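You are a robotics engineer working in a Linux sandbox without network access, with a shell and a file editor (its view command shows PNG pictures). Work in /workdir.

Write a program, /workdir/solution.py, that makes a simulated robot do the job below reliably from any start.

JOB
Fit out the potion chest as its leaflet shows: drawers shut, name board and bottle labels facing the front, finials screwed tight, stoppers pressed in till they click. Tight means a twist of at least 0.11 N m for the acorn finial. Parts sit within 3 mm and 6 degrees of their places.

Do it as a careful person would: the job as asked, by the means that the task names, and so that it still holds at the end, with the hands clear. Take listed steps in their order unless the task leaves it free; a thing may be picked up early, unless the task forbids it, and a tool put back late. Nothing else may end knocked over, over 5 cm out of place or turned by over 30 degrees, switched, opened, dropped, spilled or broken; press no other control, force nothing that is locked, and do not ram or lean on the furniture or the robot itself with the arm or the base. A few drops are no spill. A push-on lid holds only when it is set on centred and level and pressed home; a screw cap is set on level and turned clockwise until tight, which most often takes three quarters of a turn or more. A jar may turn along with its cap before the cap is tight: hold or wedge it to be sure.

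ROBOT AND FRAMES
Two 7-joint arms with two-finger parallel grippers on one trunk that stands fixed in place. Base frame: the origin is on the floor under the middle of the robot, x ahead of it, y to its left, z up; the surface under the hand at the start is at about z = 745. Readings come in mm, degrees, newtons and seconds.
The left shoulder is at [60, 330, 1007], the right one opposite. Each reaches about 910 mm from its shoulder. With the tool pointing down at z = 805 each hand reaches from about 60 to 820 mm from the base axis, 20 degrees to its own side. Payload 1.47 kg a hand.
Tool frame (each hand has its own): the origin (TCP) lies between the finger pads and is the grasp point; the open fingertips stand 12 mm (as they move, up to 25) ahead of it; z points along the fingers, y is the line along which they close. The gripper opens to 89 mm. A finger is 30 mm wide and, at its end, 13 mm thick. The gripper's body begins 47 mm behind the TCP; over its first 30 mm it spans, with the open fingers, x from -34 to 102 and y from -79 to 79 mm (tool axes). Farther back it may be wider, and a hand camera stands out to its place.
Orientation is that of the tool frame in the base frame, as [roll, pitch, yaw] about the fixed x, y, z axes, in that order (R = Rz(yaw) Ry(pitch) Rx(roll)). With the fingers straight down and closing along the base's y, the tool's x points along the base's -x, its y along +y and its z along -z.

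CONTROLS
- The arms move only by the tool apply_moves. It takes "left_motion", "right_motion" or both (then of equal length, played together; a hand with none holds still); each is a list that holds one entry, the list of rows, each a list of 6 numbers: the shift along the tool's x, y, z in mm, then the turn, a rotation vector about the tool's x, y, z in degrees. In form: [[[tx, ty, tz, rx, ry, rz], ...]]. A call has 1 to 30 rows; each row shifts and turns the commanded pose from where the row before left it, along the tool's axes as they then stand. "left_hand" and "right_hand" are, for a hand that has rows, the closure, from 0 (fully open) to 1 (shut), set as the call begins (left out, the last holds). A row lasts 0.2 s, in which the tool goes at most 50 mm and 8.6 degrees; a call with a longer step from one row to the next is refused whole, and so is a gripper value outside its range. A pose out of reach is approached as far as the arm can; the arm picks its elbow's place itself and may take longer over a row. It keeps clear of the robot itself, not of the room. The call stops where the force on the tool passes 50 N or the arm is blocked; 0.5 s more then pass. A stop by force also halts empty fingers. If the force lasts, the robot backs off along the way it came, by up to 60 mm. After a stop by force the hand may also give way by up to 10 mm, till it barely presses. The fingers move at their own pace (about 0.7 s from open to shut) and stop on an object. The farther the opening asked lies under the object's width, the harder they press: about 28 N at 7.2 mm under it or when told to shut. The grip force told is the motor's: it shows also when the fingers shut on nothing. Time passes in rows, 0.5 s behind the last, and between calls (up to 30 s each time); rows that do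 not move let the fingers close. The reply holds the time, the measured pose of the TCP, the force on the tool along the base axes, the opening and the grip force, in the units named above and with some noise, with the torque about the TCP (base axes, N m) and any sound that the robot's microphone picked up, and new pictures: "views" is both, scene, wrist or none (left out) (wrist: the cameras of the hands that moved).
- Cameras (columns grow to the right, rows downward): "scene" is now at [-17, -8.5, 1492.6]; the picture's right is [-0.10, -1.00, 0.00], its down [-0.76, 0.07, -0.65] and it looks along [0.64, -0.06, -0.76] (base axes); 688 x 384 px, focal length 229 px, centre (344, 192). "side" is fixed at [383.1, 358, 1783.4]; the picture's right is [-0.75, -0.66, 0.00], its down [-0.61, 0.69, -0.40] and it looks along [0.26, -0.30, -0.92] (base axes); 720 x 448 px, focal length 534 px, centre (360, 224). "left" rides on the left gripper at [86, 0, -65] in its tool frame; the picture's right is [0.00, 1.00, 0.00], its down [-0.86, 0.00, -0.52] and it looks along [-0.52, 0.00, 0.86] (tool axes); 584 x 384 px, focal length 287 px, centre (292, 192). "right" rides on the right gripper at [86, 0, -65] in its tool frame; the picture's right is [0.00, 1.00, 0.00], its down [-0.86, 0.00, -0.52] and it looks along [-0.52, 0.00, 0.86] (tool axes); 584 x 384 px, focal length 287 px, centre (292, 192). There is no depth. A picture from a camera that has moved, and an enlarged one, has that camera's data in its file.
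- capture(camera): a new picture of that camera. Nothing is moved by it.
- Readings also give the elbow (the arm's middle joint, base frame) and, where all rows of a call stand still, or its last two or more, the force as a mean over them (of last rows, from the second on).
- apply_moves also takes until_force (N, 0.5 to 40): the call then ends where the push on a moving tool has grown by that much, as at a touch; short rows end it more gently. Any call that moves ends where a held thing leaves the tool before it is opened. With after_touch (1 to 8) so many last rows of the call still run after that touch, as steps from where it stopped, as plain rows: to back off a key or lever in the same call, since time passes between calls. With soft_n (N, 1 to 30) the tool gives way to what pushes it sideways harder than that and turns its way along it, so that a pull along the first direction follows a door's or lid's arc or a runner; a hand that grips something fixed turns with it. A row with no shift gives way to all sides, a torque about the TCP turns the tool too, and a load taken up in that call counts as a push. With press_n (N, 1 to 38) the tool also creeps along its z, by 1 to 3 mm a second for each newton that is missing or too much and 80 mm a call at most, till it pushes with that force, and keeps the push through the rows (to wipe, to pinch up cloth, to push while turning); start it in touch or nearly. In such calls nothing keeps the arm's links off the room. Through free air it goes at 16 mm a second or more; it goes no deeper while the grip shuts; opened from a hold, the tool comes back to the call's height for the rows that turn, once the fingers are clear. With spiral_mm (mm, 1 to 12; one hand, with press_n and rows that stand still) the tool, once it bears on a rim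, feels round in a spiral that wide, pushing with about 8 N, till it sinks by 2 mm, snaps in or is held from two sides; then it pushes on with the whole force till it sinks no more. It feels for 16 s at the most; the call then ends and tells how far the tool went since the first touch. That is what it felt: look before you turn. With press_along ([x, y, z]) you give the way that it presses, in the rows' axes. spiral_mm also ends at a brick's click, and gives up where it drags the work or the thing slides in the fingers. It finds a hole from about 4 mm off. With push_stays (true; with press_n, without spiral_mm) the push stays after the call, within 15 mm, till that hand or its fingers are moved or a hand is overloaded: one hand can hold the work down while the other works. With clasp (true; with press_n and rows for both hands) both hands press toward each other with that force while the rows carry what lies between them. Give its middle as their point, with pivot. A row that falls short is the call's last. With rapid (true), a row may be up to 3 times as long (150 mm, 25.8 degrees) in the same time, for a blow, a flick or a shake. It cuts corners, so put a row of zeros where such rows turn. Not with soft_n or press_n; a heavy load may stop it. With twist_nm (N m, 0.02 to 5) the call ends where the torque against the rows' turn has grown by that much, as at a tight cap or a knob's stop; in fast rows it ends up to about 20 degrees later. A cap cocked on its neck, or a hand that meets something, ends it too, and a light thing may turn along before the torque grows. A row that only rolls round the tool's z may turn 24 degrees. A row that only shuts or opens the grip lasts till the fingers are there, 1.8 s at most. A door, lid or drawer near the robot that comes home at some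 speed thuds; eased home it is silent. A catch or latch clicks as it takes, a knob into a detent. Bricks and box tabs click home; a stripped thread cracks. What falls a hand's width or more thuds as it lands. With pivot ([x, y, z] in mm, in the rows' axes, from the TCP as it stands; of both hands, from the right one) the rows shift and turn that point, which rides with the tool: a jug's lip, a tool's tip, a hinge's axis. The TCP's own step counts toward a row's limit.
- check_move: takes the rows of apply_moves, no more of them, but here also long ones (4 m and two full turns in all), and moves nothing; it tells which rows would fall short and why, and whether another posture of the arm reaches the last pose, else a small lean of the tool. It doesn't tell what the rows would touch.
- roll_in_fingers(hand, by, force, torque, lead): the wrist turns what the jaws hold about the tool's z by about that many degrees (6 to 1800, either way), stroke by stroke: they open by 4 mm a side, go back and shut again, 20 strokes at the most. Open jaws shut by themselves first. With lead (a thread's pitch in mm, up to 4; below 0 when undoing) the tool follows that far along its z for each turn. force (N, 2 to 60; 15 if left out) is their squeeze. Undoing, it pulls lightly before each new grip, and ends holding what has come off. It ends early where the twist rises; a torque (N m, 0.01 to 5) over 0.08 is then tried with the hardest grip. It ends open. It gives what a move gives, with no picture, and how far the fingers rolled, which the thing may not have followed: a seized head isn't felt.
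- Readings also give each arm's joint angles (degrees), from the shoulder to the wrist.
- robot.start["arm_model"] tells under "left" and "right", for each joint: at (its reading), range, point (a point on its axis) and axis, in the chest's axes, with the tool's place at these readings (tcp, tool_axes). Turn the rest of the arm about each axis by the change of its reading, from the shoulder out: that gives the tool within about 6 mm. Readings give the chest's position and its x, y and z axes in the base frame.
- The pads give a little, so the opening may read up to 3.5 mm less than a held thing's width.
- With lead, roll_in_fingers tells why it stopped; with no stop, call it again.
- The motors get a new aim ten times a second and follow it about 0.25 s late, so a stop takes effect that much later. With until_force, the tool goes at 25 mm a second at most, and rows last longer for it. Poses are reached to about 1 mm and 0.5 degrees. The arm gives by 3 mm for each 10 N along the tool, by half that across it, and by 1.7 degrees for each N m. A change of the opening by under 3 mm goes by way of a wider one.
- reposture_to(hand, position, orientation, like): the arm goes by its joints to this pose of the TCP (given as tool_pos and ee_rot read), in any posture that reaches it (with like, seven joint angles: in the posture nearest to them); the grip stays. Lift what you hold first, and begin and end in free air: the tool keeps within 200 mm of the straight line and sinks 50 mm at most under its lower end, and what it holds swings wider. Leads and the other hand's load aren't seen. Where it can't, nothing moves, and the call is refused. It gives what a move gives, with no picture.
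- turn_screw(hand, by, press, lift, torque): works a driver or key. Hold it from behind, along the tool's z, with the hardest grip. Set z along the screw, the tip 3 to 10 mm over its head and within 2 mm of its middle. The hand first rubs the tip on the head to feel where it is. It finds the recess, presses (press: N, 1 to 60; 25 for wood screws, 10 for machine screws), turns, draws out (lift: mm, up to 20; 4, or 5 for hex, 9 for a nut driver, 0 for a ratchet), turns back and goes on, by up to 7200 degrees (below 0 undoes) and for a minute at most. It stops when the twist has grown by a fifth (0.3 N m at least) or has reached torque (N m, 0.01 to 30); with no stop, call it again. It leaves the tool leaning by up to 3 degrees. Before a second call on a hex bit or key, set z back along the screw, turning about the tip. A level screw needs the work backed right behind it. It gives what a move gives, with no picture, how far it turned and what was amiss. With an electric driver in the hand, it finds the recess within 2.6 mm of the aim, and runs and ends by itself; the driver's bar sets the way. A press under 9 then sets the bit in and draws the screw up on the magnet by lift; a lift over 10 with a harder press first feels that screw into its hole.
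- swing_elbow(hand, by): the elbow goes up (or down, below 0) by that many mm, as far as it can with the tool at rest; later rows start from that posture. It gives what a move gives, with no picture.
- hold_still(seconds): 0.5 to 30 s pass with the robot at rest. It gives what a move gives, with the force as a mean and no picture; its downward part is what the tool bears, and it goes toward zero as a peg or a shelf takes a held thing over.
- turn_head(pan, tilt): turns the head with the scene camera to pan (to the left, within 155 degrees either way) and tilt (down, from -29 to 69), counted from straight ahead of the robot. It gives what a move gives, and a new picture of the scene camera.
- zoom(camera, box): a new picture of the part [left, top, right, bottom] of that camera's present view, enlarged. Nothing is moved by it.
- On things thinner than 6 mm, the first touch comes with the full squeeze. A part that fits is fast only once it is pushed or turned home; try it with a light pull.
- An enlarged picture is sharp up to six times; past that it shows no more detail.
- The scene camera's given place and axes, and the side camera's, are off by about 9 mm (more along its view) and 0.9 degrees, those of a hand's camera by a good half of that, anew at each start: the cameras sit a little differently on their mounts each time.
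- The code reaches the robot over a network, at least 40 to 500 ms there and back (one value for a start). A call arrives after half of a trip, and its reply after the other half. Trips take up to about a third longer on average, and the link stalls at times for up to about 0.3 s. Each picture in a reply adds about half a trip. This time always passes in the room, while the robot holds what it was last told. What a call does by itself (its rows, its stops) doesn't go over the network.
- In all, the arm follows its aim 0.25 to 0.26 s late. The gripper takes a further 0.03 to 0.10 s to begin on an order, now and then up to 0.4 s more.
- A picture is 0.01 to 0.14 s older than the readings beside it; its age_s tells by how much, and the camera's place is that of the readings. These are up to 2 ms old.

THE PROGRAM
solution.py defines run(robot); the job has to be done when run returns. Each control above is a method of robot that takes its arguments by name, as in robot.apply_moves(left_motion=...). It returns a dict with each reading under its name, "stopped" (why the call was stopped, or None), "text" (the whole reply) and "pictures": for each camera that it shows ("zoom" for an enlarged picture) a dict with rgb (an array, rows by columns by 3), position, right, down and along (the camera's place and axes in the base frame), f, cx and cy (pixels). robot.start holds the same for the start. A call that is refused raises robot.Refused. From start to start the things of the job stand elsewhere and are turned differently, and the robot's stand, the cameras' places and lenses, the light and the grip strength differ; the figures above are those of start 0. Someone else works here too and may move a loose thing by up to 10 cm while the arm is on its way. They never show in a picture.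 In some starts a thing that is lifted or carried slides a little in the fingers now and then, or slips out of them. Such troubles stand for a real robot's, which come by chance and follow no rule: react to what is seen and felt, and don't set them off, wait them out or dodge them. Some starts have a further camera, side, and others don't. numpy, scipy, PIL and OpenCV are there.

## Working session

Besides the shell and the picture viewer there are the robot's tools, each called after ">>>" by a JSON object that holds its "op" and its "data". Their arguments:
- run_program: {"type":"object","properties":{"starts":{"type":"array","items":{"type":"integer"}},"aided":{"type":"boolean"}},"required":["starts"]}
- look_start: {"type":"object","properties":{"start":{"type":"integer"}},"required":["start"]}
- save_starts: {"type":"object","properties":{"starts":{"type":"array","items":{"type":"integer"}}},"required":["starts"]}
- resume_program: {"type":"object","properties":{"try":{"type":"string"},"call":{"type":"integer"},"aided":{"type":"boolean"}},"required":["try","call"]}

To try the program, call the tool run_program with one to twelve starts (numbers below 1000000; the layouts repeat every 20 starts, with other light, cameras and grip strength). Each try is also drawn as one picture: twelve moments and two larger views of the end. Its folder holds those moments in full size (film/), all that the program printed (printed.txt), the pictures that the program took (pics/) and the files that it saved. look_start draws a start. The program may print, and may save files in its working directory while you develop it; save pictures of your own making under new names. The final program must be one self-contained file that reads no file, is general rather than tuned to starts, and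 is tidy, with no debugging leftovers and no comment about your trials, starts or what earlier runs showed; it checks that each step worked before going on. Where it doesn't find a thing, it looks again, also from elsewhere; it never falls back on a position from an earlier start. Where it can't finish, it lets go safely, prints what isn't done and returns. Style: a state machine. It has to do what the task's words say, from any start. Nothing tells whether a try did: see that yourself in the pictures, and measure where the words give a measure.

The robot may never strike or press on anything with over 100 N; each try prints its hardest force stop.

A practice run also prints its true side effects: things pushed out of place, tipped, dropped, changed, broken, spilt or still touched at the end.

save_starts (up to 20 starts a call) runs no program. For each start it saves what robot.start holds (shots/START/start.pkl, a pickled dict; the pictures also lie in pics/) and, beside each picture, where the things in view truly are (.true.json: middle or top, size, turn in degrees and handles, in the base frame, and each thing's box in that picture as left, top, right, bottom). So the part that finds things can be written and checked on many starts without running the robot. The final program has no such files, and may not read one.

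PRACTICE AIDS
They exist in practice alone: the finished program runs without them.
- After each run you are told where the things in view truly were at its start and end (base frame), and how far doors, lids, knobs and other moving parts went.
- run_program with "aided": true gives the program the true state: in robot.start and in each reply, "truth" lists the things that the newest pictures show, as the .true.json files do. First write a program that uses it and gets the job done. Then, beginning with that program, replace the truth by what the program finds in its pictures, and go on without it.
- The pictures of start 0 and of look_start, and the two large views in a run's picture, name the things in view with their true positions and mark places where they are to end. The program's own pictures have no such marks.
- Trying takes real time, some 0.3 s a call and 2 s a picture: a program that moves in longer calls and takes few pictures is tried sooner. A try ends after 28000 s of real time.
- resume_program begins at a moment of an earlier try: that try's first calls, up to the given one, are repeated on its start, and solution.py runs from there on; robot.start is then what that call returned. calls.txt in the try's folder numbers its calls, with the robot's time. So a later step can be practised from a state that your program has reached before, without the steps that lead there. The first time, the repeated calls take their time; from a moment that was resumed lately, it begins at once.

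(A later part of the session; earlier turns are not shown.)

```bash
cd /workdir; cp -r src tmp/src_bak9; cat src/j_job.py
```

```text
# ----------------------------------------------------------------------- job

# For the first pictures: the tool's places, for the left hand, in the base frame.
OVERVIEWS = ((320, 180, 1140), (430, 230, 1140), (240, 160, 1180))
# For a camera's calibration: the last joint's angle, the lean and the distance of each picture.
TOUR = ((-150, 25, 230), (-150, -10, 320), (-75, 0, 210), (0, 0, 260), (75, 20, 230), (150, 0, 210))
# For a search: points in the project board's axes.
SEARCH_POINTS = ((0, 0), (-170, 0), (170, 0), (-170, 110), (170, 110), (-200, -100), (200, -100))
# Where a part that meets a rim is tried next, across its way.
PROBES = [np.zeros(2), *oval(1.3, 1.3, 6), *oval(2.6, 2.6, 8)]

# How far a fit may shift and turn a thing: in the tool's axes, in the chest's and in the base frame.
IN_HAND, SLIDING, SINKING = (2, 0.7, 0.03, 0.1, 0.3, 0.3), (5, 0.7, 5, 0.3, 8, 3), (0.3, 0.7, 5, 0.3, 5, 0.3)
EDGE_ON, FACE_ON = (0.03, 0.7, 0.03, 0.1, 0.03, 0.3), (6, 0.03, 6, 0.03, 8, 0.03)
IN_SEAT, IN_SOCKET, ASKEW = (0.6, 0.6, 0.6, 0.5, 0.5, 5), (2, 2, 0.3, 1, 1, 5), (0.6, 0.6, 0.6, 3, 3, 8)
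AS_SEEN, FROM_AFAR = (20, 20, 1, 0.3, 0.3, 20), (15, 15, 15, 1, 1, 1)
FINIAL_TORQUE, FINIAL_PITCH = 0.17, 1.25
MOST_TROUBLES = 60


class State(Enum):
    SURVEY = auto()
    CALIBRATE = auto()
    SEARCH = auto()
    CHOOSE = auto()
    APPROACH = auto()
    GRASP = auto()
    DRAG = auto()
    LIFT = auto()
    SET_DOWN = auto()
    UNLOAD = auto()
    ALIGN = auto()
    INSERT = auto()
    SLOT = auto()
    SHUT = auto()
    SCREW = auto()
    PRESS = auto()
    CHECK = auto()
    INSPECT = auto()
    RECOVER = auto()
    GIVE_UP = auto()
    FINISH = auto()
    END = auto()


class Job:
    """The state machine: each state is the method of its name, which gives the next state."""

    def __init__(self, robot):
        self.robot, self.scene = robot, Scene()
        self.hands = [Hand(robot, side) for side in ("left", "right")]
        self.hand, self.part, self.plan = self.hands[0], None, None
        self.surveyed, self.calibrated, self.troubles = False, [], 0
        self.onlooker = None    # the hand that last measured the chest from its front
        self.looks = 0          # how many viewpoints the present search has tried

    def run(self, state=State.SURVEY):
        while state is not State.END:
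            try:
                state = getattr(self, state.name.lower())()
            except (Trouble, self.robot.Refused) as trouble:
                print(f"{state.name.lower()}: {trouble}")
                self.troubles += 1
                state = {State.GIVE_UP: State.FINISH, State.FINISH: State.END}.get(
                    state, State.RECOVER if self.troubles < MOST_TROUBLES else State.GIVE_UP)

    # Helpers

    def other(self, hand):
        return self.hands[hand is self.hands[0]]

    def park(self, hand):
        if length(hand.tool[:3, 3] - parking(hand)[:3, 3]) > 20:
            self.hand = hand
            travel(self.scene, hand, parking(hand))

    def use(self, hand):
        """Makes a hand the working one, with the other out of its way."""
        self.park(self.other(hand))
        self.hand = hand

    def look_at(self, point, heading, distance):
        """A view of a point by the working hand, as nearly along a heading as its wrist allows, or None."""
        hand = self.hand
        wrists = sorted(range(-160, 161, 20),
                        key=lambda wrist: abs(wrap(hand.bearing(point) - hand.sign * wrist + 180 - heading)))
        for wrist, lean in product(wrists, (15, 0)):
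            tool = vantage(self.scene, hand, point, wrist, lean, distance)
            if tool is not None:
                travel(self.scene, hand, tool)
                return hand.look()
        return None

    def front_view(self, point, distance):
        """A view of a point of the chest from its front, which also corrects the chest's pose."""
        self.hand.open(FULL_OPENING)
        view = self.look_at(point, yaw_of(self.scene.chest.where) + 90, distance)
        if view is None:
            raise Trouble("the chest cannot be brought into view")
        self.sight_chest(view)
        self.onlooker = self.hand
        return view

    def touch_board(self):
        """The project board's height, felt with the fingertips at a bare spot, or None."""
        scene, hand = self.scene, self.hand
        hand.shut()
        doubts, level, near, points = 0, None, hand.shoulder + (400, 200 * hand.sign, 0), scene.obstacles()
        for spot in chain(*(free_spots(scene, near, room)[::3] for room in (60, 42))):
            tool = pointing_down(spot + (fingertip_reach(0) + 20) * UP, hand.bearing(spot) + 90 * hand.sign)
            only_tips = gap(raised(tool, -30), gripper_boxes(0)[2:], points) > 15
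            if only_tips and effort(scene, hand, [raised(tool, HOVER), tool], 0, points) < 0.5:
                travel(scene, hand, raised(tool, HOVER))
                if doubts < 6 and not scene.bare(spot, hand.look()):
                    doubts += 1
                    continue
                free = hand.move(tool, step=5, until_force=TOUCH)
                felt = free and not hand.shift(-45 * UP, step=2, until_force=TOUCH)
                if felt:
                    hand.shift(-0.7 * UP)
                    level = hand.tool[2, 3] - fingertip_reach(0)
                hand.move(raised(tool, HOVER))
                if felt:
                    break
        hand.open(FULL_OPENING)
        return level

    def sight_chest(self, view):
        """Corrects the chest's pose from a view."""
        scene, chest = self.scene, self.scene.chest
        score, where = best_of(scene.fit(chest, scene.resting(chest, chest.where), [view], reach, AS_SEEN, turns=False)
                               for reach in (3, 10))
        if score > PRESENT:
            scene.place(chest, where)
        elif scene.in_sight(chest, view)[1] > 0.1:
            chest.seen = False
            raise Trouble("the chest is not where it was")

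    def sight_load(self, view, least=PRESENT / 2):
        """Corrects, from its own camera's view, how the working hand holds its part."""
        hand, part = self.hand, self.part
        if part.kind is Kind.NAME_BOARD:
            hand.regard(self.scene.fit(part, part.where, [view], 3, EDGE_ON, hand.tool, turns=False)[1])
            return
        slack = np.add(IN_HAND, (0, 0, 0, 0, 0, 5 * (part.kind is Kind.BOTTLE and hand.grasp.lean < 40)))
        # A small part's size in the picture hardly tells its distance; where it has moved, it has most likely sunk.
        reach, loose, margin = (13, SINKING, -0.1) if part.round and hand.grasp.lean < 25 else (7, SLIDING, 0.1)
        score, where = self.scene.fit_either(part, view, (part.where, 4, slack), (part.where, reach, loose), hand.tool,
                                             margin=margin)
        hand.askew = score < least
        if hand.askew:
            raise Trouble(f"the {part.name} does not sit in the fingers as it did")
        hand.regard(where)

    def sight_name_board(self):
        """Corrects how the name board hangs over the chest from the head, as its hand's camera sees only its edge."""
        scene, hand, part, chest = self.scene, self.hand, self.part, self.scene.chest
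        view = head_view(self.robot, apply(chest.where, (0, 0, 130)), 260)
        seen = judge(chest.shape, [chest.where], [view], (), 50)[2]
        for reach in (12, 4):
            view.nominal = chest.where @ inverse(seen) @ view.nominal
            score, seen = scene.fit(chest, chest.where, [view], reach, FROM_AFAR, turns=False)
        view.nominal = chest.where @ inverse(seen) @ view.nominal
        pitches = [hand.tool @ pose(turn=(0, pitch, 0)) @ hand.hold for pitch in range(-20, 21, 4)]
        guess = judge(part.shape, pitches, [view], scene.around(part), 0)[2]
        own_score, where = scene.fit(part, guess, [view], 10, FACE_ON, hand.tool, turns=False)
        if score > PRESENT and own_score > LIKELY:
            hand.regard(where)

    def sight_others(self, view):
        """Notes which of the things on the board have left their places."""
        scene = self.scene
        for other in scene.things(self.part, *scene.fittings()):
            agreement, share = scene.in_sight(other, view)
            if share > 0.7 and agreement < 0 and scene.fit(other, other.where, [view], 5, turns=False)[0] < PRESENT:
                scene.update(other, [view], least=SURE)

    def seat(self):
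        """The pose that the part in hand is to take; from above, its height is better known by touch than by sight."""
        in_chest = self.part.seat if self.plan.seat is None else self.plan.seat
        seat, host = self.scene.chest.where @ in_chest, self.part.host
        if self.part.kind is not Kind.DRAWER:
            seat[2, 3] = self.scene.level + in_chest[2, 3]
        if host:
            seat[:2, 3] = apply(host.where, BOTTLE_HEIGHT * UP)[:2]
        return seat

    def tool_for(self, where):
        """The tool's pose that puts the part in hand at a pose."""
        return where @ inverse(self.hand.hold)

    def outside(self):
        """How far out from its seat, along its way, the part is."""
        return (inverse(self.seat()) @ self.part.where)[:3, 3] @ self.part.way

    def let_go(self, rise):
        hand = self.hand
        hand.open(hand.opening + SPARE_OPENING + 2)
        hand.shift(rise * UP)

    def sight_fitting(self, part, view, slack=None, turns=False, least=PRESENT):
        """Corrects the pose of a part that the chest bears; gives whether the view shows it there."""
        chest, out = self.scene.chest.where, np.r_[np.abs(part.way), 0, 0, 0]
        firm, loose = slack or IN_SEAT + 2 * out, 6 * out + (IN_SEAT if part.kind is Kind.DRAWER else ASKEW)
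        score, where = self.scene.fit_either(part, view, (chest @ part.seat, 4, firm), (part.where, 7, loose),
                                             chest, turns)
        there = score > (FITTED if part.pressed else least)
        if there:
            part.in_chest = part.seat
            self.scene.place(part, where)
        return there

    # States

    def survey(self):
        """Finds the project board and the things on it, roughly, and feels its height."""
        scene = self.scene
        for x, y, z in OVERVIEWS:
            views = []
            for hand in self.hands:
                tool = pointing_down((x, -y * hand.sign, z), 180)
                hand.reposture(tool, hand.posture(tool))
                views.append(hand.look())
            if scene.find_board(views):
                for least, view, part in product((SURE, LIKELY), views[::-1], [scene.chest] + scene.parts):
                    if not part.seen:
                        scene.update(part, [view], least=least)
            if scene.chest.seen and len(scene.missing()) < 6:
                break
        else:
            print("the chest and its parts were not found")
            return State.GIVE_UP
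        levels = []
        for hand in self.hands:
            self.use(hand)
            levels += filter(None, [self.touch_board()])
        if not levels:
            raise Trouble("the project board was not felt")
        scene.set_level(np.mean(levels) if np.ptp(levels) < 1.5 else min(levels))
        self.surveyed = True
        return State.CALIBRATE

    def calibrate(self):
        """Learns how the next hand's camera sits on its mount."""
        scene = self.scene
        self.use(next(hand for hand in self.hands[::-1] if hand not in self.calibrated))
        point = apply(scene.board.where, (70 * self.hand.sign - 60, 0, 25))
        tools = [vantage(scene, self.hand, point, *stand) for stand in TOUR]
        views = []
        for tool in tools:
            if tool is not None:
                travel(scene, self.hand, tool)
                views.append(self.hand.look())
        scene.calibrate(self.hand.eye, views)
        self.calibrated.append(self.hand)
        return State.CHOOSE

    def search(self):
        """Looks for the things whose places are not known, from one side after the other."""
        scene = self.scene
        lost = [part for part in scene.missing() if part.where is not None]
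        points = [part.middle for part in lost[:1]] + [apply(scene.board.where, (u, v, 25)) for u, v in SEARCH_POINTS]
        for part in lost if scene.chest.seen and not self.hand.load else []:
            seat, part.in_chest = scene.chest.where @ part.seat, None
            if part.tries and length((part.where - seat)[:2, 3]) < 20:
                part.where = part.out(seat, part.short)
                if self.sight_fitting(part, self.front_view(part.middle, 190), least=LIKELY):
                    return State.CHOOSE
        for heading, point in list(product((0, 180, 90, -90), points))[self.looks:]:
            least, self.looks = max(SURE - 0.05 * self.looks, LIKELY), self.looks + 1
            if not self.hand.load:
                self.use(min(self.hands, key=lambda hand: length(hand.shoulder - point) - 100 * (hand is self.hand)))
                self.hand.open(FULL_OPENING)
            view = self.look_at(point, heading, 300)
            for part in scene.missing() if view else []:
                scene.update(part, [view], least=least)
            if not scene.missing():
                return State.CHOOSE
        print("not found:", ", ".join(part.name for part in scene.missing()))
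        return State.GIVE_UP

    def choose(self):
        """Picks the leaflet's next part, or the chest where that has to be moved first, and plans for it."""
        scene = self.scene
        waiting = [part for part in scene.parts if not part.done]
        if len(self.calibrated) < 2:
            return State.CALIBRATE if self.surveyed else State.SURVEY
        if scene.missing():
            return State.SEARCH
        self.looks = 0
        if not waiting:
            return State.INSPECT
        step = [part for part in waiting if part.kind is waiting[0].kind]
        if self.hand.load and self.hand.askew:
            return State.UNLOAD
        if self.hand.load:
            self.part.tries += 1
            if self.part.tries > MOST_TRIES:
                return State.GIVE_UP
            regrasp = self.part.tries % 3 == 0 and self.part.kind is not Kind.NAME_BOARD
            again = not regrasp and plan_part(scene, [self.hand], self.part)
            self.plan = again or plan_rest(scene, self.hand)
            return State.SET_DOWN if self.plan.seat is None else State.ALIGN
        ajar = [part for part in step if part.kind is Kind.DRAWER and part.in_chest is not None]
        if ajar:
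            self.part, self.plan = ajar[0], plan_push(scene, self.hands, ajar[0])
        else:
            drag = plan_chest(scene, self.hands) if step[0].kind in (Kind.DRAWER, Kind.NAME_BOARD) else None
            plans = chain([(scene.chest, drag)], ((part, plan_part(scene, self.hands, part)) for part in step))
            feasible = next((entry for entry in plans if entry[1]), None)
< truncated lines 313-314 >
...elf.part.tries += 1
        if not self.plan or self.part.tries > MOST_TRIES:
            print(f"there is no way to fit the {step[0].name}")
            return State.GIVE_UP
        return State.SHUT if ajar else State.APPROACH

    def approach(self):
        """Brings the open hand over the thing, and makes sure that it is still there."""
        scene, part, grasp = self.scene, self.part, self.plan.grasp
        self.use(self.plan.hand)
        hand, expected = self.hand, self.plan.start
        scene.place(part, expected)
        if part.kind is Kind.DRAWER and self.plan.seat is not None and self.onlooker is not hand:
            self.front_view(apply(self.seat(), part.shape.middle), 190)
        room = clearance(scene, expected @ grasp.tool, grasp.width + SPARE_OPENING, scene.obstacles(part))
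        hand.open(grasp.width + np.clip(2 * room, SPARE_OPENING, 24))
        travel(scene, hand, raised(expected @ grasp.tool, HOVER))
        view = hand.look()
        if part.in_chest is not None:
            self.sight_chest(view)
            return State.GRASP
        turns = part.kind in (Kind.DRAWER, Kind.BOTTLE) and grasp in part.grasps
        if not scene.update(part, [view], turns):
            raise part.missed(f"the {part.name} is not where it was")
        self.sight_others(view)
        if part.fallen:
            part.spin_towards(expected)
        elif part.round:
            part.where = upright(part.where[:3, 3], yaw_of(expected))
        elif turns and part.kind is Kind.BOTTLE and apply(inverse(part.where), view.camera[:3, 3])[1] > -25:
            part.spin_towards(spun(expected, 120))      # its label is out of sight: look for it farther on
        shift, turn = difference(expected, part.where)
        in_reach = taking(scene, hand, grasp, part.where, scene.obstacles(part)) < np.inf
        as_planned = length(shift) < 12 and length(turn) < (12 if part.tries < 4 else 45)
        return State.GRASP if in_reach and as_planned and not scene.missing() else State.CHOOSE

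    def grasp(self):
        """Lowers the fingers round the thing, centres them and shuts them."""
        scene, hand, part, grasp = self.scene, self.hand, self.part, self.plan.grasp
        hand.move(raised(part.where @ grasp.tool, HOVER))
        if not hand.move(part.where @ grasp.tool, step=5, until_force=TOUCH):
            raise Trouble(f"the fingers met something on their way down to the {part.name}")
        view = hand.look()
        score, where = scene.fit(part, part.where, [view], 4, turns=False)
        agreement, share = scene.in_sight(part, view)
        if score > PRESENT:
            scene.place(part, where)
        elif share > 0.3 and agreement < -0.3:
            raise part.missed(f"the {part.name} is not between the fingers")
        hand.settle(part.where @ grasp.tool, 0.7, UP * (not part.fallen))
        hand.shut()
        if abs(hand.opening - grasp.width) > (7 if part.fallen else 4):
            raise part.missed(f"the fingers did not shut on the {part.name} as they should")
        hand.take(part)
        if part.round and part.in_chest is not None and self.outside() < part.entry - 2.5:
            return State.SCREW if part.kind is Kind.FINIAL else State.PRESS
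        part.in_chest = None
        return State.DRAG if part is scene.chest else State.LIFT

    def drag(self):
        """Slides the chest over the board."""
        scene, hand = self.scene, self.hand
        arrived = hand.follow([self.tool_for(where) for where in drag_path(scene, self.plan.spot)], until_force=15)
        scene.place(scene.chest, scene.resting(scene.chest, scene.chest.where))
        self.let_go(HOVER)
        self.sight_chest(hand.look())
        self.onlooker = None
        if not arrived:
            raise Trouble("the chest caught on something")
        return State.CHOOSE

    def lift(self):
        """Lifts the part clear, and sees how it is held."""
        hand, part, hold = self.hand, self.part, self.hand.hold
        if not hand.shift(HOVER * UP, step=5, until_force=12):
            raise Trouble(f"the {part.name} is stuck")
        if self.plan.grasp.rough:
            return State.UNLOAD
        self.sight_load(hand.look(), LIFTED if part.round and part.tries > 1 else PRESENT / 2)
        if part.kind is Kind.BOTTLE and self.plan.seat is not None and hand.hold[2, 3] > hold[2, 3] + 6:
            self.plan = plan_rest(self.scene, hand)     # it has slid, and hangs by its lip
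        return State.SET_DOWN if self.plan.seat is None else State.ALIGN

    def set_down(self):
        """Stands the part on the board, to be taken again another way."""
        scene, hand, part, spot = self.scene, self.hand, self.part, self.plan.spot
        travel(scene, hand, self.tool_for(raised(spot, HOVER)))
        view = hand.look()
        self.sight_load(view)
        self.sight_others(view)
        if not hand.move(self.tool_for(raised(spot, 5)), step=5, until_force=TOUCH):
            raise Trouble(f"the {part.name} met something on its way down")
        hand.settle(self.tool_for(raised(spot, 3)), 1.0)
        hand.shift(-8 * UP, step=1, until_force=TOUCH)
        scene.place(part, scene.resting(part, part.where))
        self.let_go(HOVER)
        return State.CHOOSE

    def unload(self):
        """Lowers the part, which may hang lower than it did, till it touches a free spot, and lets it settle there."""
        scene, hand, part = self.scene, self.hand, self.part
        goal = self.tool_for((self.plan if self.plan.seat is None else plan_rest(scene, hand)).spot)
        hand.regard(raised(part.where, -50))
        travel(scene, hand, raised(goal, HOVER + 20))
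        hand.shift(-200 * UP, step=4, until_force=TOUCH)
        self.let_go(HOVER)
        part.seen = False
        return State.CHOOSE

    def align(self):
        """Carries the part to the chest and lines it up with its seat, measuring both in the same pictures."""
        scene, hand, part = self.scene, self.hand, self.part
        travel(scene, hand, self.tool_for(part.stops(self.seat())[0]))
        for stop in (0, 1):
            view = hand.look()
            if stop == 0 or part.kind is not Kind.DRAWER:
                self.sight_chest(view)
            if part.kind is Kind.NAME_BOARD:
                self.sight_name_board()
            self.sight_load(view)
            if part.host and not self.sight_fitting(part.host, view, IN_SOCKET):
                raise Trouble(f"the {part.host.name} is not in its socket")
            if stop == 0:
                hand.move(self.tool_for(part.stops(self.seat())[0]))
                if not hand.move(self.tool_for(part.stops(self.seat())[1]), step=5, until_force=TOUCH):
                    raise Trouble(f"the {part.name} met something on its way to the chest")
        return State.SLOT if part.kind is Kind.NAME_BOARD else State.INSERT

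    def insert(self):
        """Pushes the part in along its way; where it meets a rim, tries again a little to the side."""
        scene, hand, part, seat = self.scene, self.hand, self.part, self.seat()
        across, hand.sounds = np.array([(1, 0, 0), np.cross(part.way, (1, 0, 0))]), ""
        for probe in PROBES:
            line = seat @ pose(probe @ across)
            hand.settle(self.tool_for(part.out(line, part.entry + 2.5)), 0.45, seat[:3, :3] @ part.way)
            goal = part.out(line, part.short - (0 if part.kind is Kind.DRAWER else 3))
            hand.move(self.tool_for(goal), step=1.5, until_force=TOUCH + 1)
            if self.outside() < part.entry - 2.5:
                break
            hand.move(self.tool_for(part.out(line, part.entry + 2.5)))
        else:
            raise Trouble(f"the {part.name} does not go in")
        for _ in range(4):
            if self.outside() < part.short + 1.2:
                break
            goal = part.out(part.where, part.short - 2 - self.outside())
            hand.move(self.tool_for(goal), step=1.5, until_force=TOUCH + 1)
        regrasp = part.round and (hand.grasp.lean > 7 or length((hand.grasp.tool - part.grasps[0].tool)[:3, 3]) > 4)
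        if self.outside() > part.short + 3.5 and not regrasp:
            raise Trouble(f"the {part.name} sticks on its way in")
        part.in_chest = inverse(scene.chest.where) @ part.where
        if part.round and not regrasp:
            return State.SCREW if part.kind is Kind.FINIAL else State.PRESS
        self.let_go(HOVER)
        if regrasp:
            scene.place(part, part.out(seat, min(self.outside(), part.short + 2.5)))
            return State.CHOOSE
        if part.kind is Kind.BOTTLE:
            return State.CHECK
        self.plan = plan_push(scene, [hand, self.other(hand)], part)
        return State.SHUT

    def slot(self):
        """Lowers the name board between the posts, swaying it at first so that both of its ends find their slots."""
        hand, part, seat = self.hand, self.part, self.seat()

        def higher_end():
            """An end that rests on a post only tips the board in the fingers, so this is seen rather than felt."""
            self.sight_name_board()
            return apply(inverse(seat) @ part.where, [(-85, 0, 0), (85, 0, 0)])[:, 2].max()

        for sway in (1.4, 2.0, 2.6, 2.0):
            hand.settle(self.tool_for(part.out(seat, part.entry + 2)), 0.45)
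            hand.follow([self.tool_for(part.out(seat, part.entry) @ step) for step in swaying(sway)], until_force=10)
            if higher_end() < part.entry - 3:
                break
            hand.shift(10 * UP)
        else:
            raise Trouble("the name board does not go into its slots")
        for _ in range(4):
            hand.move(self.tool_for(part.out(seat, self.outside())), step=1.5)
            hand.move(self.tool_for(part.out(seat, -2)), step=1.5, until_force=7)
            if higher_end() < 4:
                part.in_chest = inverse(self.scene.chest.where) @ part.where
                self.let_go(HOVER)
                return State.CHECK
        raise Trouble("the name board sticks on its way in")

    def shut(self):
        """Pushes the drawer home by its knob, with the shut fingers."""
        self.use(self.plan.hand)
        scene, hand, part, push, seat = self.scene, self.hand, self.part, self.plan.grasp.tool, self.seat()
        hand.shut()
        travel(scene, hand, raised(self.plan.start, HOVER) @ push)
        if not hand.move(self.plan.start @ push, step=5, until_force=TOUCH):
            raise Trouble(f"the fingers met something before the {part.name}")
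        hand.move(part.out(seat, 6) @ push, step=4, until_force=TOUCH + 1)
        hand.move(part.out(seat, -5) @ push, step=1, until_force=TOUCH + 1)
        left = apply(inverse(seat) @ hand.tool @ inverse(push), (0, 0, 0)) @ part.way
        scene.place(part, part.out(seat, left if left > 4 else 0))
        hand.move(part.out(part.where, 12) @ push, step=10)
        hand.shift(HOVER * UP)
        return State.CHECK

    def screw(self):
        """Rolls the finial down its stud till it is so tight that a fresh twist hardly turns it."""
        scene, hand, part = self.scene, self.hand, self.part
        for _ in range(8):
            rolled = hand.roll(720, force=15, torque=FINIAL_TORQUE, lead=FINIAL_PITCH)
            resists = "torque asked" in hand.stopped
            tight = resists and abs(rolled) < 40
            if tight or hand.stopped and not resists:
                break
        scene.place(part, self.seat())
        hand.shift(50 * UP)
        if not tight:
            raise Trouble(f"the {part.name} does not tighten")
        return State.CHECK

    def press(self):
        """Presses the stopper till it clicks, harder where it does not."""
        hand, part = self.hand, self.part
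        for force in (8, 15, 25):
            hand.shift(-10 * UP, step=1, until_force=force)
            clicked = "snap" in hand.sounds or "click" in hand.sounds
            if clicked:
                break
        self.scene.place(part, self.seat())
        self.let_go(45)
        if not clicked and not part.pressed:
            part.pressed = True
            raise Trouble(f"the {part.name} did not click")
        return State.CHECK

    def check(self):
        """Looks from the chest's front whether the part sits in its place."""
        part = self.part
        if not self.sight_fitting(part, self.front_view(part.middle, 190), turns=part.kind is not Kind.DRAWER):
            part.seen, part.in_chest = False, None
            raise Trouble(f"the {part.name} is not in the chest")
        if not part.seated:
            raise Trouble(f"the {part.name} does not sit in its place")
        part.done = True
        return State.CHOOSE

    def inspect(self):
        """Looks the whole chest over, one half after the other, for a part that has left its place since."""
        scene = self.scene
        for side in (-1, 1):
            view = self.front_view(apply(scene.chest.where, (50 * side, 0, 110)), 240)
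            for part in [part for part in scene.parts if side * part.seat[0, 3] >= 0]:
                if not (self.sight_fitting(part, view) and part.seated):
                    self.part, part.done = part, False
                    part.tries += 1
                    return State.CHECK if part.tries <= MOST_TRIES else State.GIVE_UP
        return State.FINISH

    def recover(self):
        """Backs the hand away from what went wrong; it keeps a part that is free to come along."""
        scene, hand = self.scene, self.hand
        part, chest = hand.load, scene.chest
        corners = part and apply(part.where, part.shape.corners)
        if part and part.kind is Kind.DRAWER and gap(chest.where, bounds(chest.shape), corners) < 5:
            hand.move(self.tool_for(part.out(part.where, part.entry + 8 - self.outside())), step=3, until_force=10)
        if part is chest or part and part.in_chest is not None:
            self.let_go(0)
        elif not part and hand.opening < 80:
            hand.open(hand.opening + 12)
        if clearance(scene, hand.tool, hand.opening, scene.obstacles(hand.load), hand.load, hand.hold) < 30:
            higher, _ = lifted(hand, hand.tool, hand.tool[2, 3] + 60) or (raised(hand.tool, 60), None)
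            if not hand.move(higher, step=5, until_force=12):
                self.let_go(60)
        return State.CHOOSE

    def give_up(self):
        """Stands what the working hand still holds on the board."""
        if self.hand.load:
            self.unload()
        return State.FINISH

    def finish(self):
        """Tells what is not done and takes the hands clear."""
        waiting = [part.name for part in self.scene.parts if not part.done]
        print("not done: " + ", ".join(waiting) if waiting else "the chest is fitted out")
        if self.hand.load:
            self.hand.shift(-300 * UP, step=5, until_force=TOUCH)
            self.let_go(HOVER)
        self.park(self.hand)
        return State.END
```

```bash
cd /workdir; cat src/g_scene.py src/h_paths.py
```

```text
# --------------------------------------------------------------------- scene

TABLE_GUESS = 745.0
# Scores of a fit: enough for a thing that is expected there, for a small one picked up again, for one that is
# sought, for a stopper that has not clicked, and to seek no further.
PRESENT, LIFTED, LIKELY, FITTED, SURE = 0.4, 0.5, 0.7, 0.9, 1.1


def gap(frame, boxes, points, most=40.0):
    """The least distance from boxes, given in a frame, to any of the points."""
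    local = frame[:3, :3].T @ (points - frame[:3, 3]).T
    low, high = boxes[:, ::2, None], boxes[:, 1::2, None]
    near = local[:, ((local > low.min(0) - most) & (local < high.max(0) + most)).all(0)]
    return np.sqrt((np.maximum(np.maximum(low - near, near - high), 0) ** 2).sum(1).min(initial=most ** 2))


def lowest(frame, boxes):
    """The height of the lowest corner of boxes that are given in a frame."""
    heights = boxes.reshape(-1, 3, 2) * frame[2, :3, None]
    return frame[2, 3] + heights.min(2).sum(1).min()


def bounds(shape):
    return np.c_[shape.low, shape.high].reshape(1, 6)


class Scene:
    """What is known about the project board and the things on it."""

    def __init__(self):
        self.board = Body(board_shape(), pose((0, 0, TABLE_GUESS + BOARD_THICKNESS)))
        self.rack, self.stand, self.leaflet = fixture_shapes()
        self.chest, self.parts = chest_part(), kit_parts()

    @property
    def level(self):
        return self.board.where[2, 3]

    @property
    def disturbed(self):
        """Whether the work has begun, so that things may have fallen over or rolled away."""
        return any(part.tries for part in self.parts)

    def things(self, *but):
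        """The loose things whose places are known."""
        return [part for part in [self.chest] + self.parts if part.seen and part not in but]

    def missing(self):
        return [part for part in [self.chest] + self.parts if not part.seen]

    def fittings(self):
        """The parts that the chest bears."""
        return [part for part in self.parts if part.in_chest is not None]

    def around(self, part):
        """The bodies that may hide a part."""
        riders = self.fittings() if not self.chest.seen else []
        return self.things(part, *riders) + [Body(shape, self.board.where) for shape in (self.rack, self.stand)]

    def obstacles(self, *but):
        """Points on all that is in the way; a chest that has left its place may be anywhere near it."""
        clouds = [apply(self.board.where, shape.cloud) for shape in (self.rack, self.stand, self.leaflet)]
        clouds.append(apply(self.board.where, self.board.shape.edges[:, 0]))
        if not self.chest.seen and self.chest.where is not None:
            roof = list(product(range(-210, 211, 15), range(-150, 151, 15), [STUD_TOP + 25]))
            clouds.append(apply(self.chest.where, roof))
        return np.vstack(clouds + [apply(part.where, part.shape.cloud) for part in self.things(*but)])

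    def on_board(self, point, margin=0.0):
        return (np.abs(apply(inverse(self.board.where), point)[:2]) < BOARD_HALF + margin).all()

    def in_bounds(self, point):
        """Whether a part may be at a point: on the board, or on the table beside it but not under the leaflet."""
        u, v, _ = apply(inverse(self.board.where), point)
        return (self.on_board(point, 160 if self.disturbed else 20) and v > -BOARD_HALF[1] - 50
                and not (u < self.leaflet.high[0] and v > self.leaflet.low[1]))

    def ground(self, point):
        return self.level - BOARD_THICKNESS * (not self.on_board(point, 10))

    def resting(self, part, where):
        """The nearest pose in which the part stands or lies on the board, the table or the stoppers' rack."""
        middle = apply(where, part.shape.middle)
        ground = self.ground(middle)
        off_rack = gap(self.board.where, bounds(self.rack), np.r_[middle[:2], self.level + 1][None])
        if tilt_of(where) > 45:
            ground += self.rack.high[2] * (off_rack < 1)
            tilt = min(part.tilts, key=lambda tilt: abs(tilt - tilt_of(where)), default=90)
            back = tipped(where[:3, 3], np.degrees(np.arctan2(-where[0, 2], where[1, 2])), tilt)
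            where = spun(back, part.period * round(yaw_of(inverse(back) @ where) / part.period))
        else:
            ground += RACK_FLOOR * (part.kind is Kind.STOPPER and off_rack < 8)
            where = upright(where[:3, 3], yaw_of(where))
        return raised(where, ground - apply(where, part.shape.corners)[:, 2].min())

    def place(self, part, where):
        """Notes where a thing is; what the chest bears goes along with the chest."""
        part.where, part.seen = where, True
        if part.in_chest is not None:
            part.in_chest = inverse(self.chest.where) @ where
        if part is self.chest:
            for fitting in self.fittings():
                fitting.where = where @ fitting.in_chest

    def set_level(self, level):
        rise = level - self.level
        for body in [self.board] + self.things():
            body.where = raised(body.where, rise)

    def find_board(self, views):
        """Fits the project board, with its front towards the robot, to the views."""
        shape, best = self.board.shape, (0.3, 0, None)
        for view in views:
            for _, point in patches(shape, view, self.level, ()):
                guess = pose(point)
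                for reach in (200, 100, 50):
                    poses = [upright(guess[:3, 3], yaw) for yaw in range(-150, -29, 4)]
                    result = judge(shape, poses, views, (), reach)
                    guess = result[2]
                best = best_of([best, result])
        if best[2] is None:
            return False
        board = Body(shape, raised(best[2], self.level - best[2][2, 3]))
        for reach in (40, 15):
            share = refine([board], views, reach=reach)[0]
        self.board = board if share > 0.1 else self.board
        return share > 0.1

    def fit(self, part, where, views, reach, slack=RESTING, axes=np.eye(4), turns=True):
        """Fits a part to the views from a rough pose; gives how well it then agrees with them, and its pose."""
        body, others = Body(part.shape, where), self.around(part)
        views = [view for view in views if view.takes_in(part.shape, where)]
        if not views:
            return 0.0, where
        refine([body], views, others, slack, axes, reach, passes=3)
        angles = range(0, 360, part.period) if turns else [0]
        agreement, _, where = judge(part.shape, [spun(body.where, angle) for angle in angles], views, others, 0)
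        # On a round bottle only the label tells the turn, and the label's printed border may pass for its edge.
        angles = (0, -10, 10) if part.period < 30 and tilt_of(where) < 45 else [0]
        bodies = [Body(part.shape, spun(where, angle)) for angle in angles]
        share, body = best_of((refine([body], views, others, slack, axes, 2.5, passes=3)[0], body) for body in bodies)
        return agreement + share, body.where

    def fit_either(self, part, view, firm, loose, axes, turns=False, margin=0.1):
        """Fits a part from two starts, each a pose, a reach and a slack; the loose one has to win by a margin."""
        def fit(where, reach, slack):
            return self.fit(part, where, [view], reach, slack, axes, turns)

        def apart(first, second):
            return np.abs(apply(first, part.shape.corners) - apply(second, part.shape.corners)).max()

        held, moved = fit(*firm), fit(*loose)
        if apart(moved[1], loose[0]) > 5 and not part.round:
            moved = best_of([moved, fit(moved[1], *loose[1:])])
        return moved if apart(moved[1], held[1]) > 2.5 and moved[0] > held[0] + margin else held

    def find(self, part, views):
        """Seeks a part in the views, standing or fallen over; gives the best score and its pose."""
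        if part is self.chest:
            fitted = [(colour, apply(rider.in_chest, points)) for rider in self.fittings()
                      for colour, points in rider.shape.pieces if colour != "gold"]
            part = replace(part, shape=Shape(part.shape.pieces + fitted, part.shape.spacing))
        yaws = [0] if part.round else range(0, 360 if part.kind is Kind.NAME_BOARD else part.period, 12)
        best = self.seek(part, views, 0, yaws)
        for tilt in part.tilts if self.disturbed else ():
            if best[0] < SURE + 0.25:
                fallen = self.seek(part, views, tilt, range(0, 360, 15) if tilt < 135 else [0])
                best = fallen if fallen[0] > best[0] + 0.1 else best
        return best

    def seek(self, part, views, tilt, yaws):
        """Seeks a part at one tilt, anywhere on or beside the board."""
        others, shape = self.around(part), part.shape
        height = apply(self.resting(part, tipped(self.board.middle, 0, tilt)), shape.middle)[2]
        leads = [(abs(np.log(size / 1.2)) - np.log(view.scale(point)), point, view) for view in views
                 for size, point in patches(shape, view, height, others) if self.in_bounds(point)]
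        best, tried = (0.0, None), []
        for _, point, view in sorted(leads, key=lambda lead: lead[0]):
            if best[0] > SURE or len(tried) == 8:
                break
            if sum(length(point - earlier) < 0.7 * shape.radius for earlier in tried) > 1:
                continue
            tried.append(point)
            for reach in (0.8, 0.2):
                poses = [self.resting(part, tipped(point, yaw, tilt) @ pose(-shape.middle)) for yaw in yaws]
                agreement, _, where = judge(shape, poses, [view], others, reach * shape.radius)
                point = apply(where, shape.middle)
            if agreement > 0.15 and self.doubt(part, where) < np.inf:
                score, where = self.fit(part, where, views, 2 + shape.radius / 8)
                best = best_of([best, (score - self.doubt(part, where), where)])
        return best

    def doubt(self, part, where):
        """How much speaks against a part being at a pose; infinite out of bounds or inside another thing."""
        middle, holders = apply(where, part.shape.middle), np.vstack([bounds(self.rack), bounds(self.stand)])
        if (not self.in_bounds(middle) or any(length(middle - other.middle) < 19 for other in self.things(part))
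                or tilt_of(where) > 45 and gap(self.board.where, holders, middle[None]) < 6):
            return np.inf
        misses = sum(length(middle - miss) < 20 for miss in part.misses)
        return 0.2 * min(misses + (not self.on_board(middle, 10)), 2)

    def in_sight(self, part, view):
        """How well a part's colours agree with a view where it is believed to be, and the share of it in sight."""
        return judge(part.shape, [part.where], [view], self.around(part), 6)[:2]

    def bare(self, point, view):
        """Whether a view shows no edges of anything unknown on the board round a point."""
        pixels = view.project(point + np.array(list(product(range(-36, 37, 3), range(-36, 37, 3), [0]))))
        in_sight = view.shows(pixels) & np.isinf(view.hidden_behind(view.rays(pixels), self.around(None)))
        columns, rows = np.clip(pixels, 0, view.size - 1).astype(int).T
        shades = np.where(in_sight[:, None], np.log(view.image[rows, columns] + 5), np.nan).reshape(25, 25, 3)
        return sum((np.abs(np.diff(shades, axis=axis)).max(2) > 0.25).sum() for axis in (0, 1)) < 25

    def update(self, part, views, turns=True, least=LIKELY):
        """Corrects the pose of a thing that lies on the board, or seeks it anew; gives whether it is in the views."""
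        part.seen |= part is self.chest and part.where is not None      # it has most likely stayed where it was
        best = self.fit(part, self.resting(part, part.where), views, 5, turns=turns) if part.seen else (0.0, None)
        if best[0] < SURE:
            part.seen = False
            best = best_of([best, self.find(part, views)])
        if best[0] > least:
            self.place(part, self.resting(part, best[1]))
        return part.seen

    def calibrate(self, eye, views):
        """Finds how a camera sits on its hand from views of the things from all sides."""
        for reach in (18, 6, 2):
            things = [part for part in self.things() if part.kind is not Kind.STOPPER]
            refine(things, views, reach=reach, eye=eye, passes=5 if reach > 10 else 3)
            if reach == 6:
                for board_reach in (20, 6):
                    refine([self.board], views, self.things(), reach=board_reach)
                for part in [self.chest] + self.parts:
                    if not part.seen or max(self.in_sight(part, view)[1] for view in views) > 0.8:
                        self.update(part, views)


# --------------------------------------------------------------------- paths

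CLUTTER_HEIGHT = 70     # how high unknown things on the table are taken to be
ELBOW_LIMIT = 545       # how far right of the project board's middle an elbow may go, short of the side wall


def clearance(scene, tool, opening, points, load=None, hold=None):
    """The room that the gripper, and what it holds, has to the points and to the board."""
    pieces = [(tool, gripper_boxes(opening))] + ([(tool @ hold, bounds(load.shape))] if load else [])
    return min(min(gap(frame, boxes, points), lowest(frame, boxes) - scene.ground(frame[:3, 3]))
               for frame, boxes in pieces)


def arm_room(scene, hand, joints, points):
    """The room that the arm has to the points, to what else may lie on the table, and to the side wall."""
    middles = hand.forearm(joints)
    near = points[points[:, 2] > middles[:, 2].min() - ARM_RADIUS - 40]
    room = cdist(middles, near).min(initial=middles[:, 2].min() - scene.level - CLUTTER_HEIGHT) - ARM_RADIUS
    return min(room, ELBOW_LIMIT - apply(inverse(scene.board.where), middles[-1])[0])


def lifted(hand, tool, height):
    """The pose raised to a height, and drawn in to the shoulder or turned as far as the arm needs, with its posture."""
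    tool = raised(tool, max(height - tool[2, 3], 0))
    inwards = unit((hand.shoulder - tool[:3, 3]) * (1, 1, 0))
    for distance, turn in product(range(0, 120, 15), (0, 8, -8, 16, -16)):
        drawn = nudged(tool, distance * inwards, turn * UP)
        joints = hand.posture(drawn)
        if joints is not None:
            return drawn, joints
    return None


def travel(scene, hand, goal):
    """Takes the hand to a pose in free air, by the lowest way on which it clears everything."""
    final = hand.posture(goal)
    if final is None:
        raise Trouble(f"the {hand.side} hand cannot reach its place")
    points = scene.obstacles(hand.load)

    def room(joints):
        """The room that the arm has in a posture, and the tool's place seen from above."""
        tool = hand.chain(joints)[0]
        return min(clearance(scene, tool, hand.opening, points, hand.load, hand.hold),
                   arm_room(scene, hand, joints, points)), tool[:2, 3]

    def clear(first, last, margin):
        """Whether a leg keeps the margin, or above a tight end as much room as that end has."""
        count = int(np.abs((last - first) * (6, 6, 4, 4, 3, 3, 1)).max() / 8) + 2
        return all(there >= min(margin, *(least - 3 + 0.1 * length(place - end) for least, end in ends))
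                   for there, place in map(room, np.linspace(first, last, count)[1:-1]))

    def stairs(tool, height):
        heights = np.linspace(tool[2, 3], height, max(int((height - tool[2, 3] + 95) / 100), 0) + 1)
        return [lifted(hand, tool, step) for step in heights[1:]]

    ends = [room(hand.joints), room(final)]
    for margin, height in product((15, 5), np.arange(min(hand.tool[2, 3], goal[2, 3]), scene.level + 420, 20)):
        stops = stairs(hand.tool, height) + stairs(goal, height)[::-1] + [(goal, final)]
        if any(stop is None for stop in stops):
            continue
        postures = [hand.joints] + [joints for _, joints in stops]
        if all(clear(first, last, margin) for first, last in zip(postures, postures[1:])):
            for tool, joints in stops:
                if abs(joints[0] - hand.joints[0]) > 55:
                    halfway = (joints + hand.joints) / 2
                    hand.reposture(hand.chain(halfway)[0], halfway)
                hand.reposture(tool, joints)
            return
    raise Trouble(f"there is no clear way for the {hand.side} hand")


def swaying(sway):
    """Poses of the name board that sink past the posts' tops while each of its ends sways to a beat of its own."""
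    beats = np.arange(1, 61)
    width = sway * np.interp(beats, (0, 35, 54, 60), (0.2, 1, 1, 0))
    along, left, right = 0.6 * width * np.sin(0.45 * beats), width * np.sin(0.7 * beats), width * np.sin(0.95 * beats)
    return [upright((x, (first + last) / 2, 1.5 - 0.15 * beat), np.degrees((last - first) / (2 * POST_X)))
            for beat, x, first, last in zip(beats, along, left, right)]


def parking(hand):
    """Where an idle hand waits, beside its own shoulder."""
    return pointing_down(hand.shoulder + (270, -160 * hand.sign, 90), 100 * hand.sign)


def vantage(scene, hand, point, wrist, lean, distance):
    """A pose, clear of everything, from which the hand's camera looks at a point; wrist is its last joint's angle."""
    points = scene.obstacles(hand.load)
    turn = pointing_down((0, 0, 0), hand.bearing(point) - hand.sign * wrist, lean)
    for farther in range(0, 200, 25):
        tool = pose(point - apply(turn @ hand.camera, (0, 0, distance + farther))) @ turn
        joints = hand.posture(tool) if clearance(scene, tool, hand.opening, points) > 35 else None
        if joints is not None and arm_room(scene, hand, joints, points) > 15:
            return tool
    return None
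```

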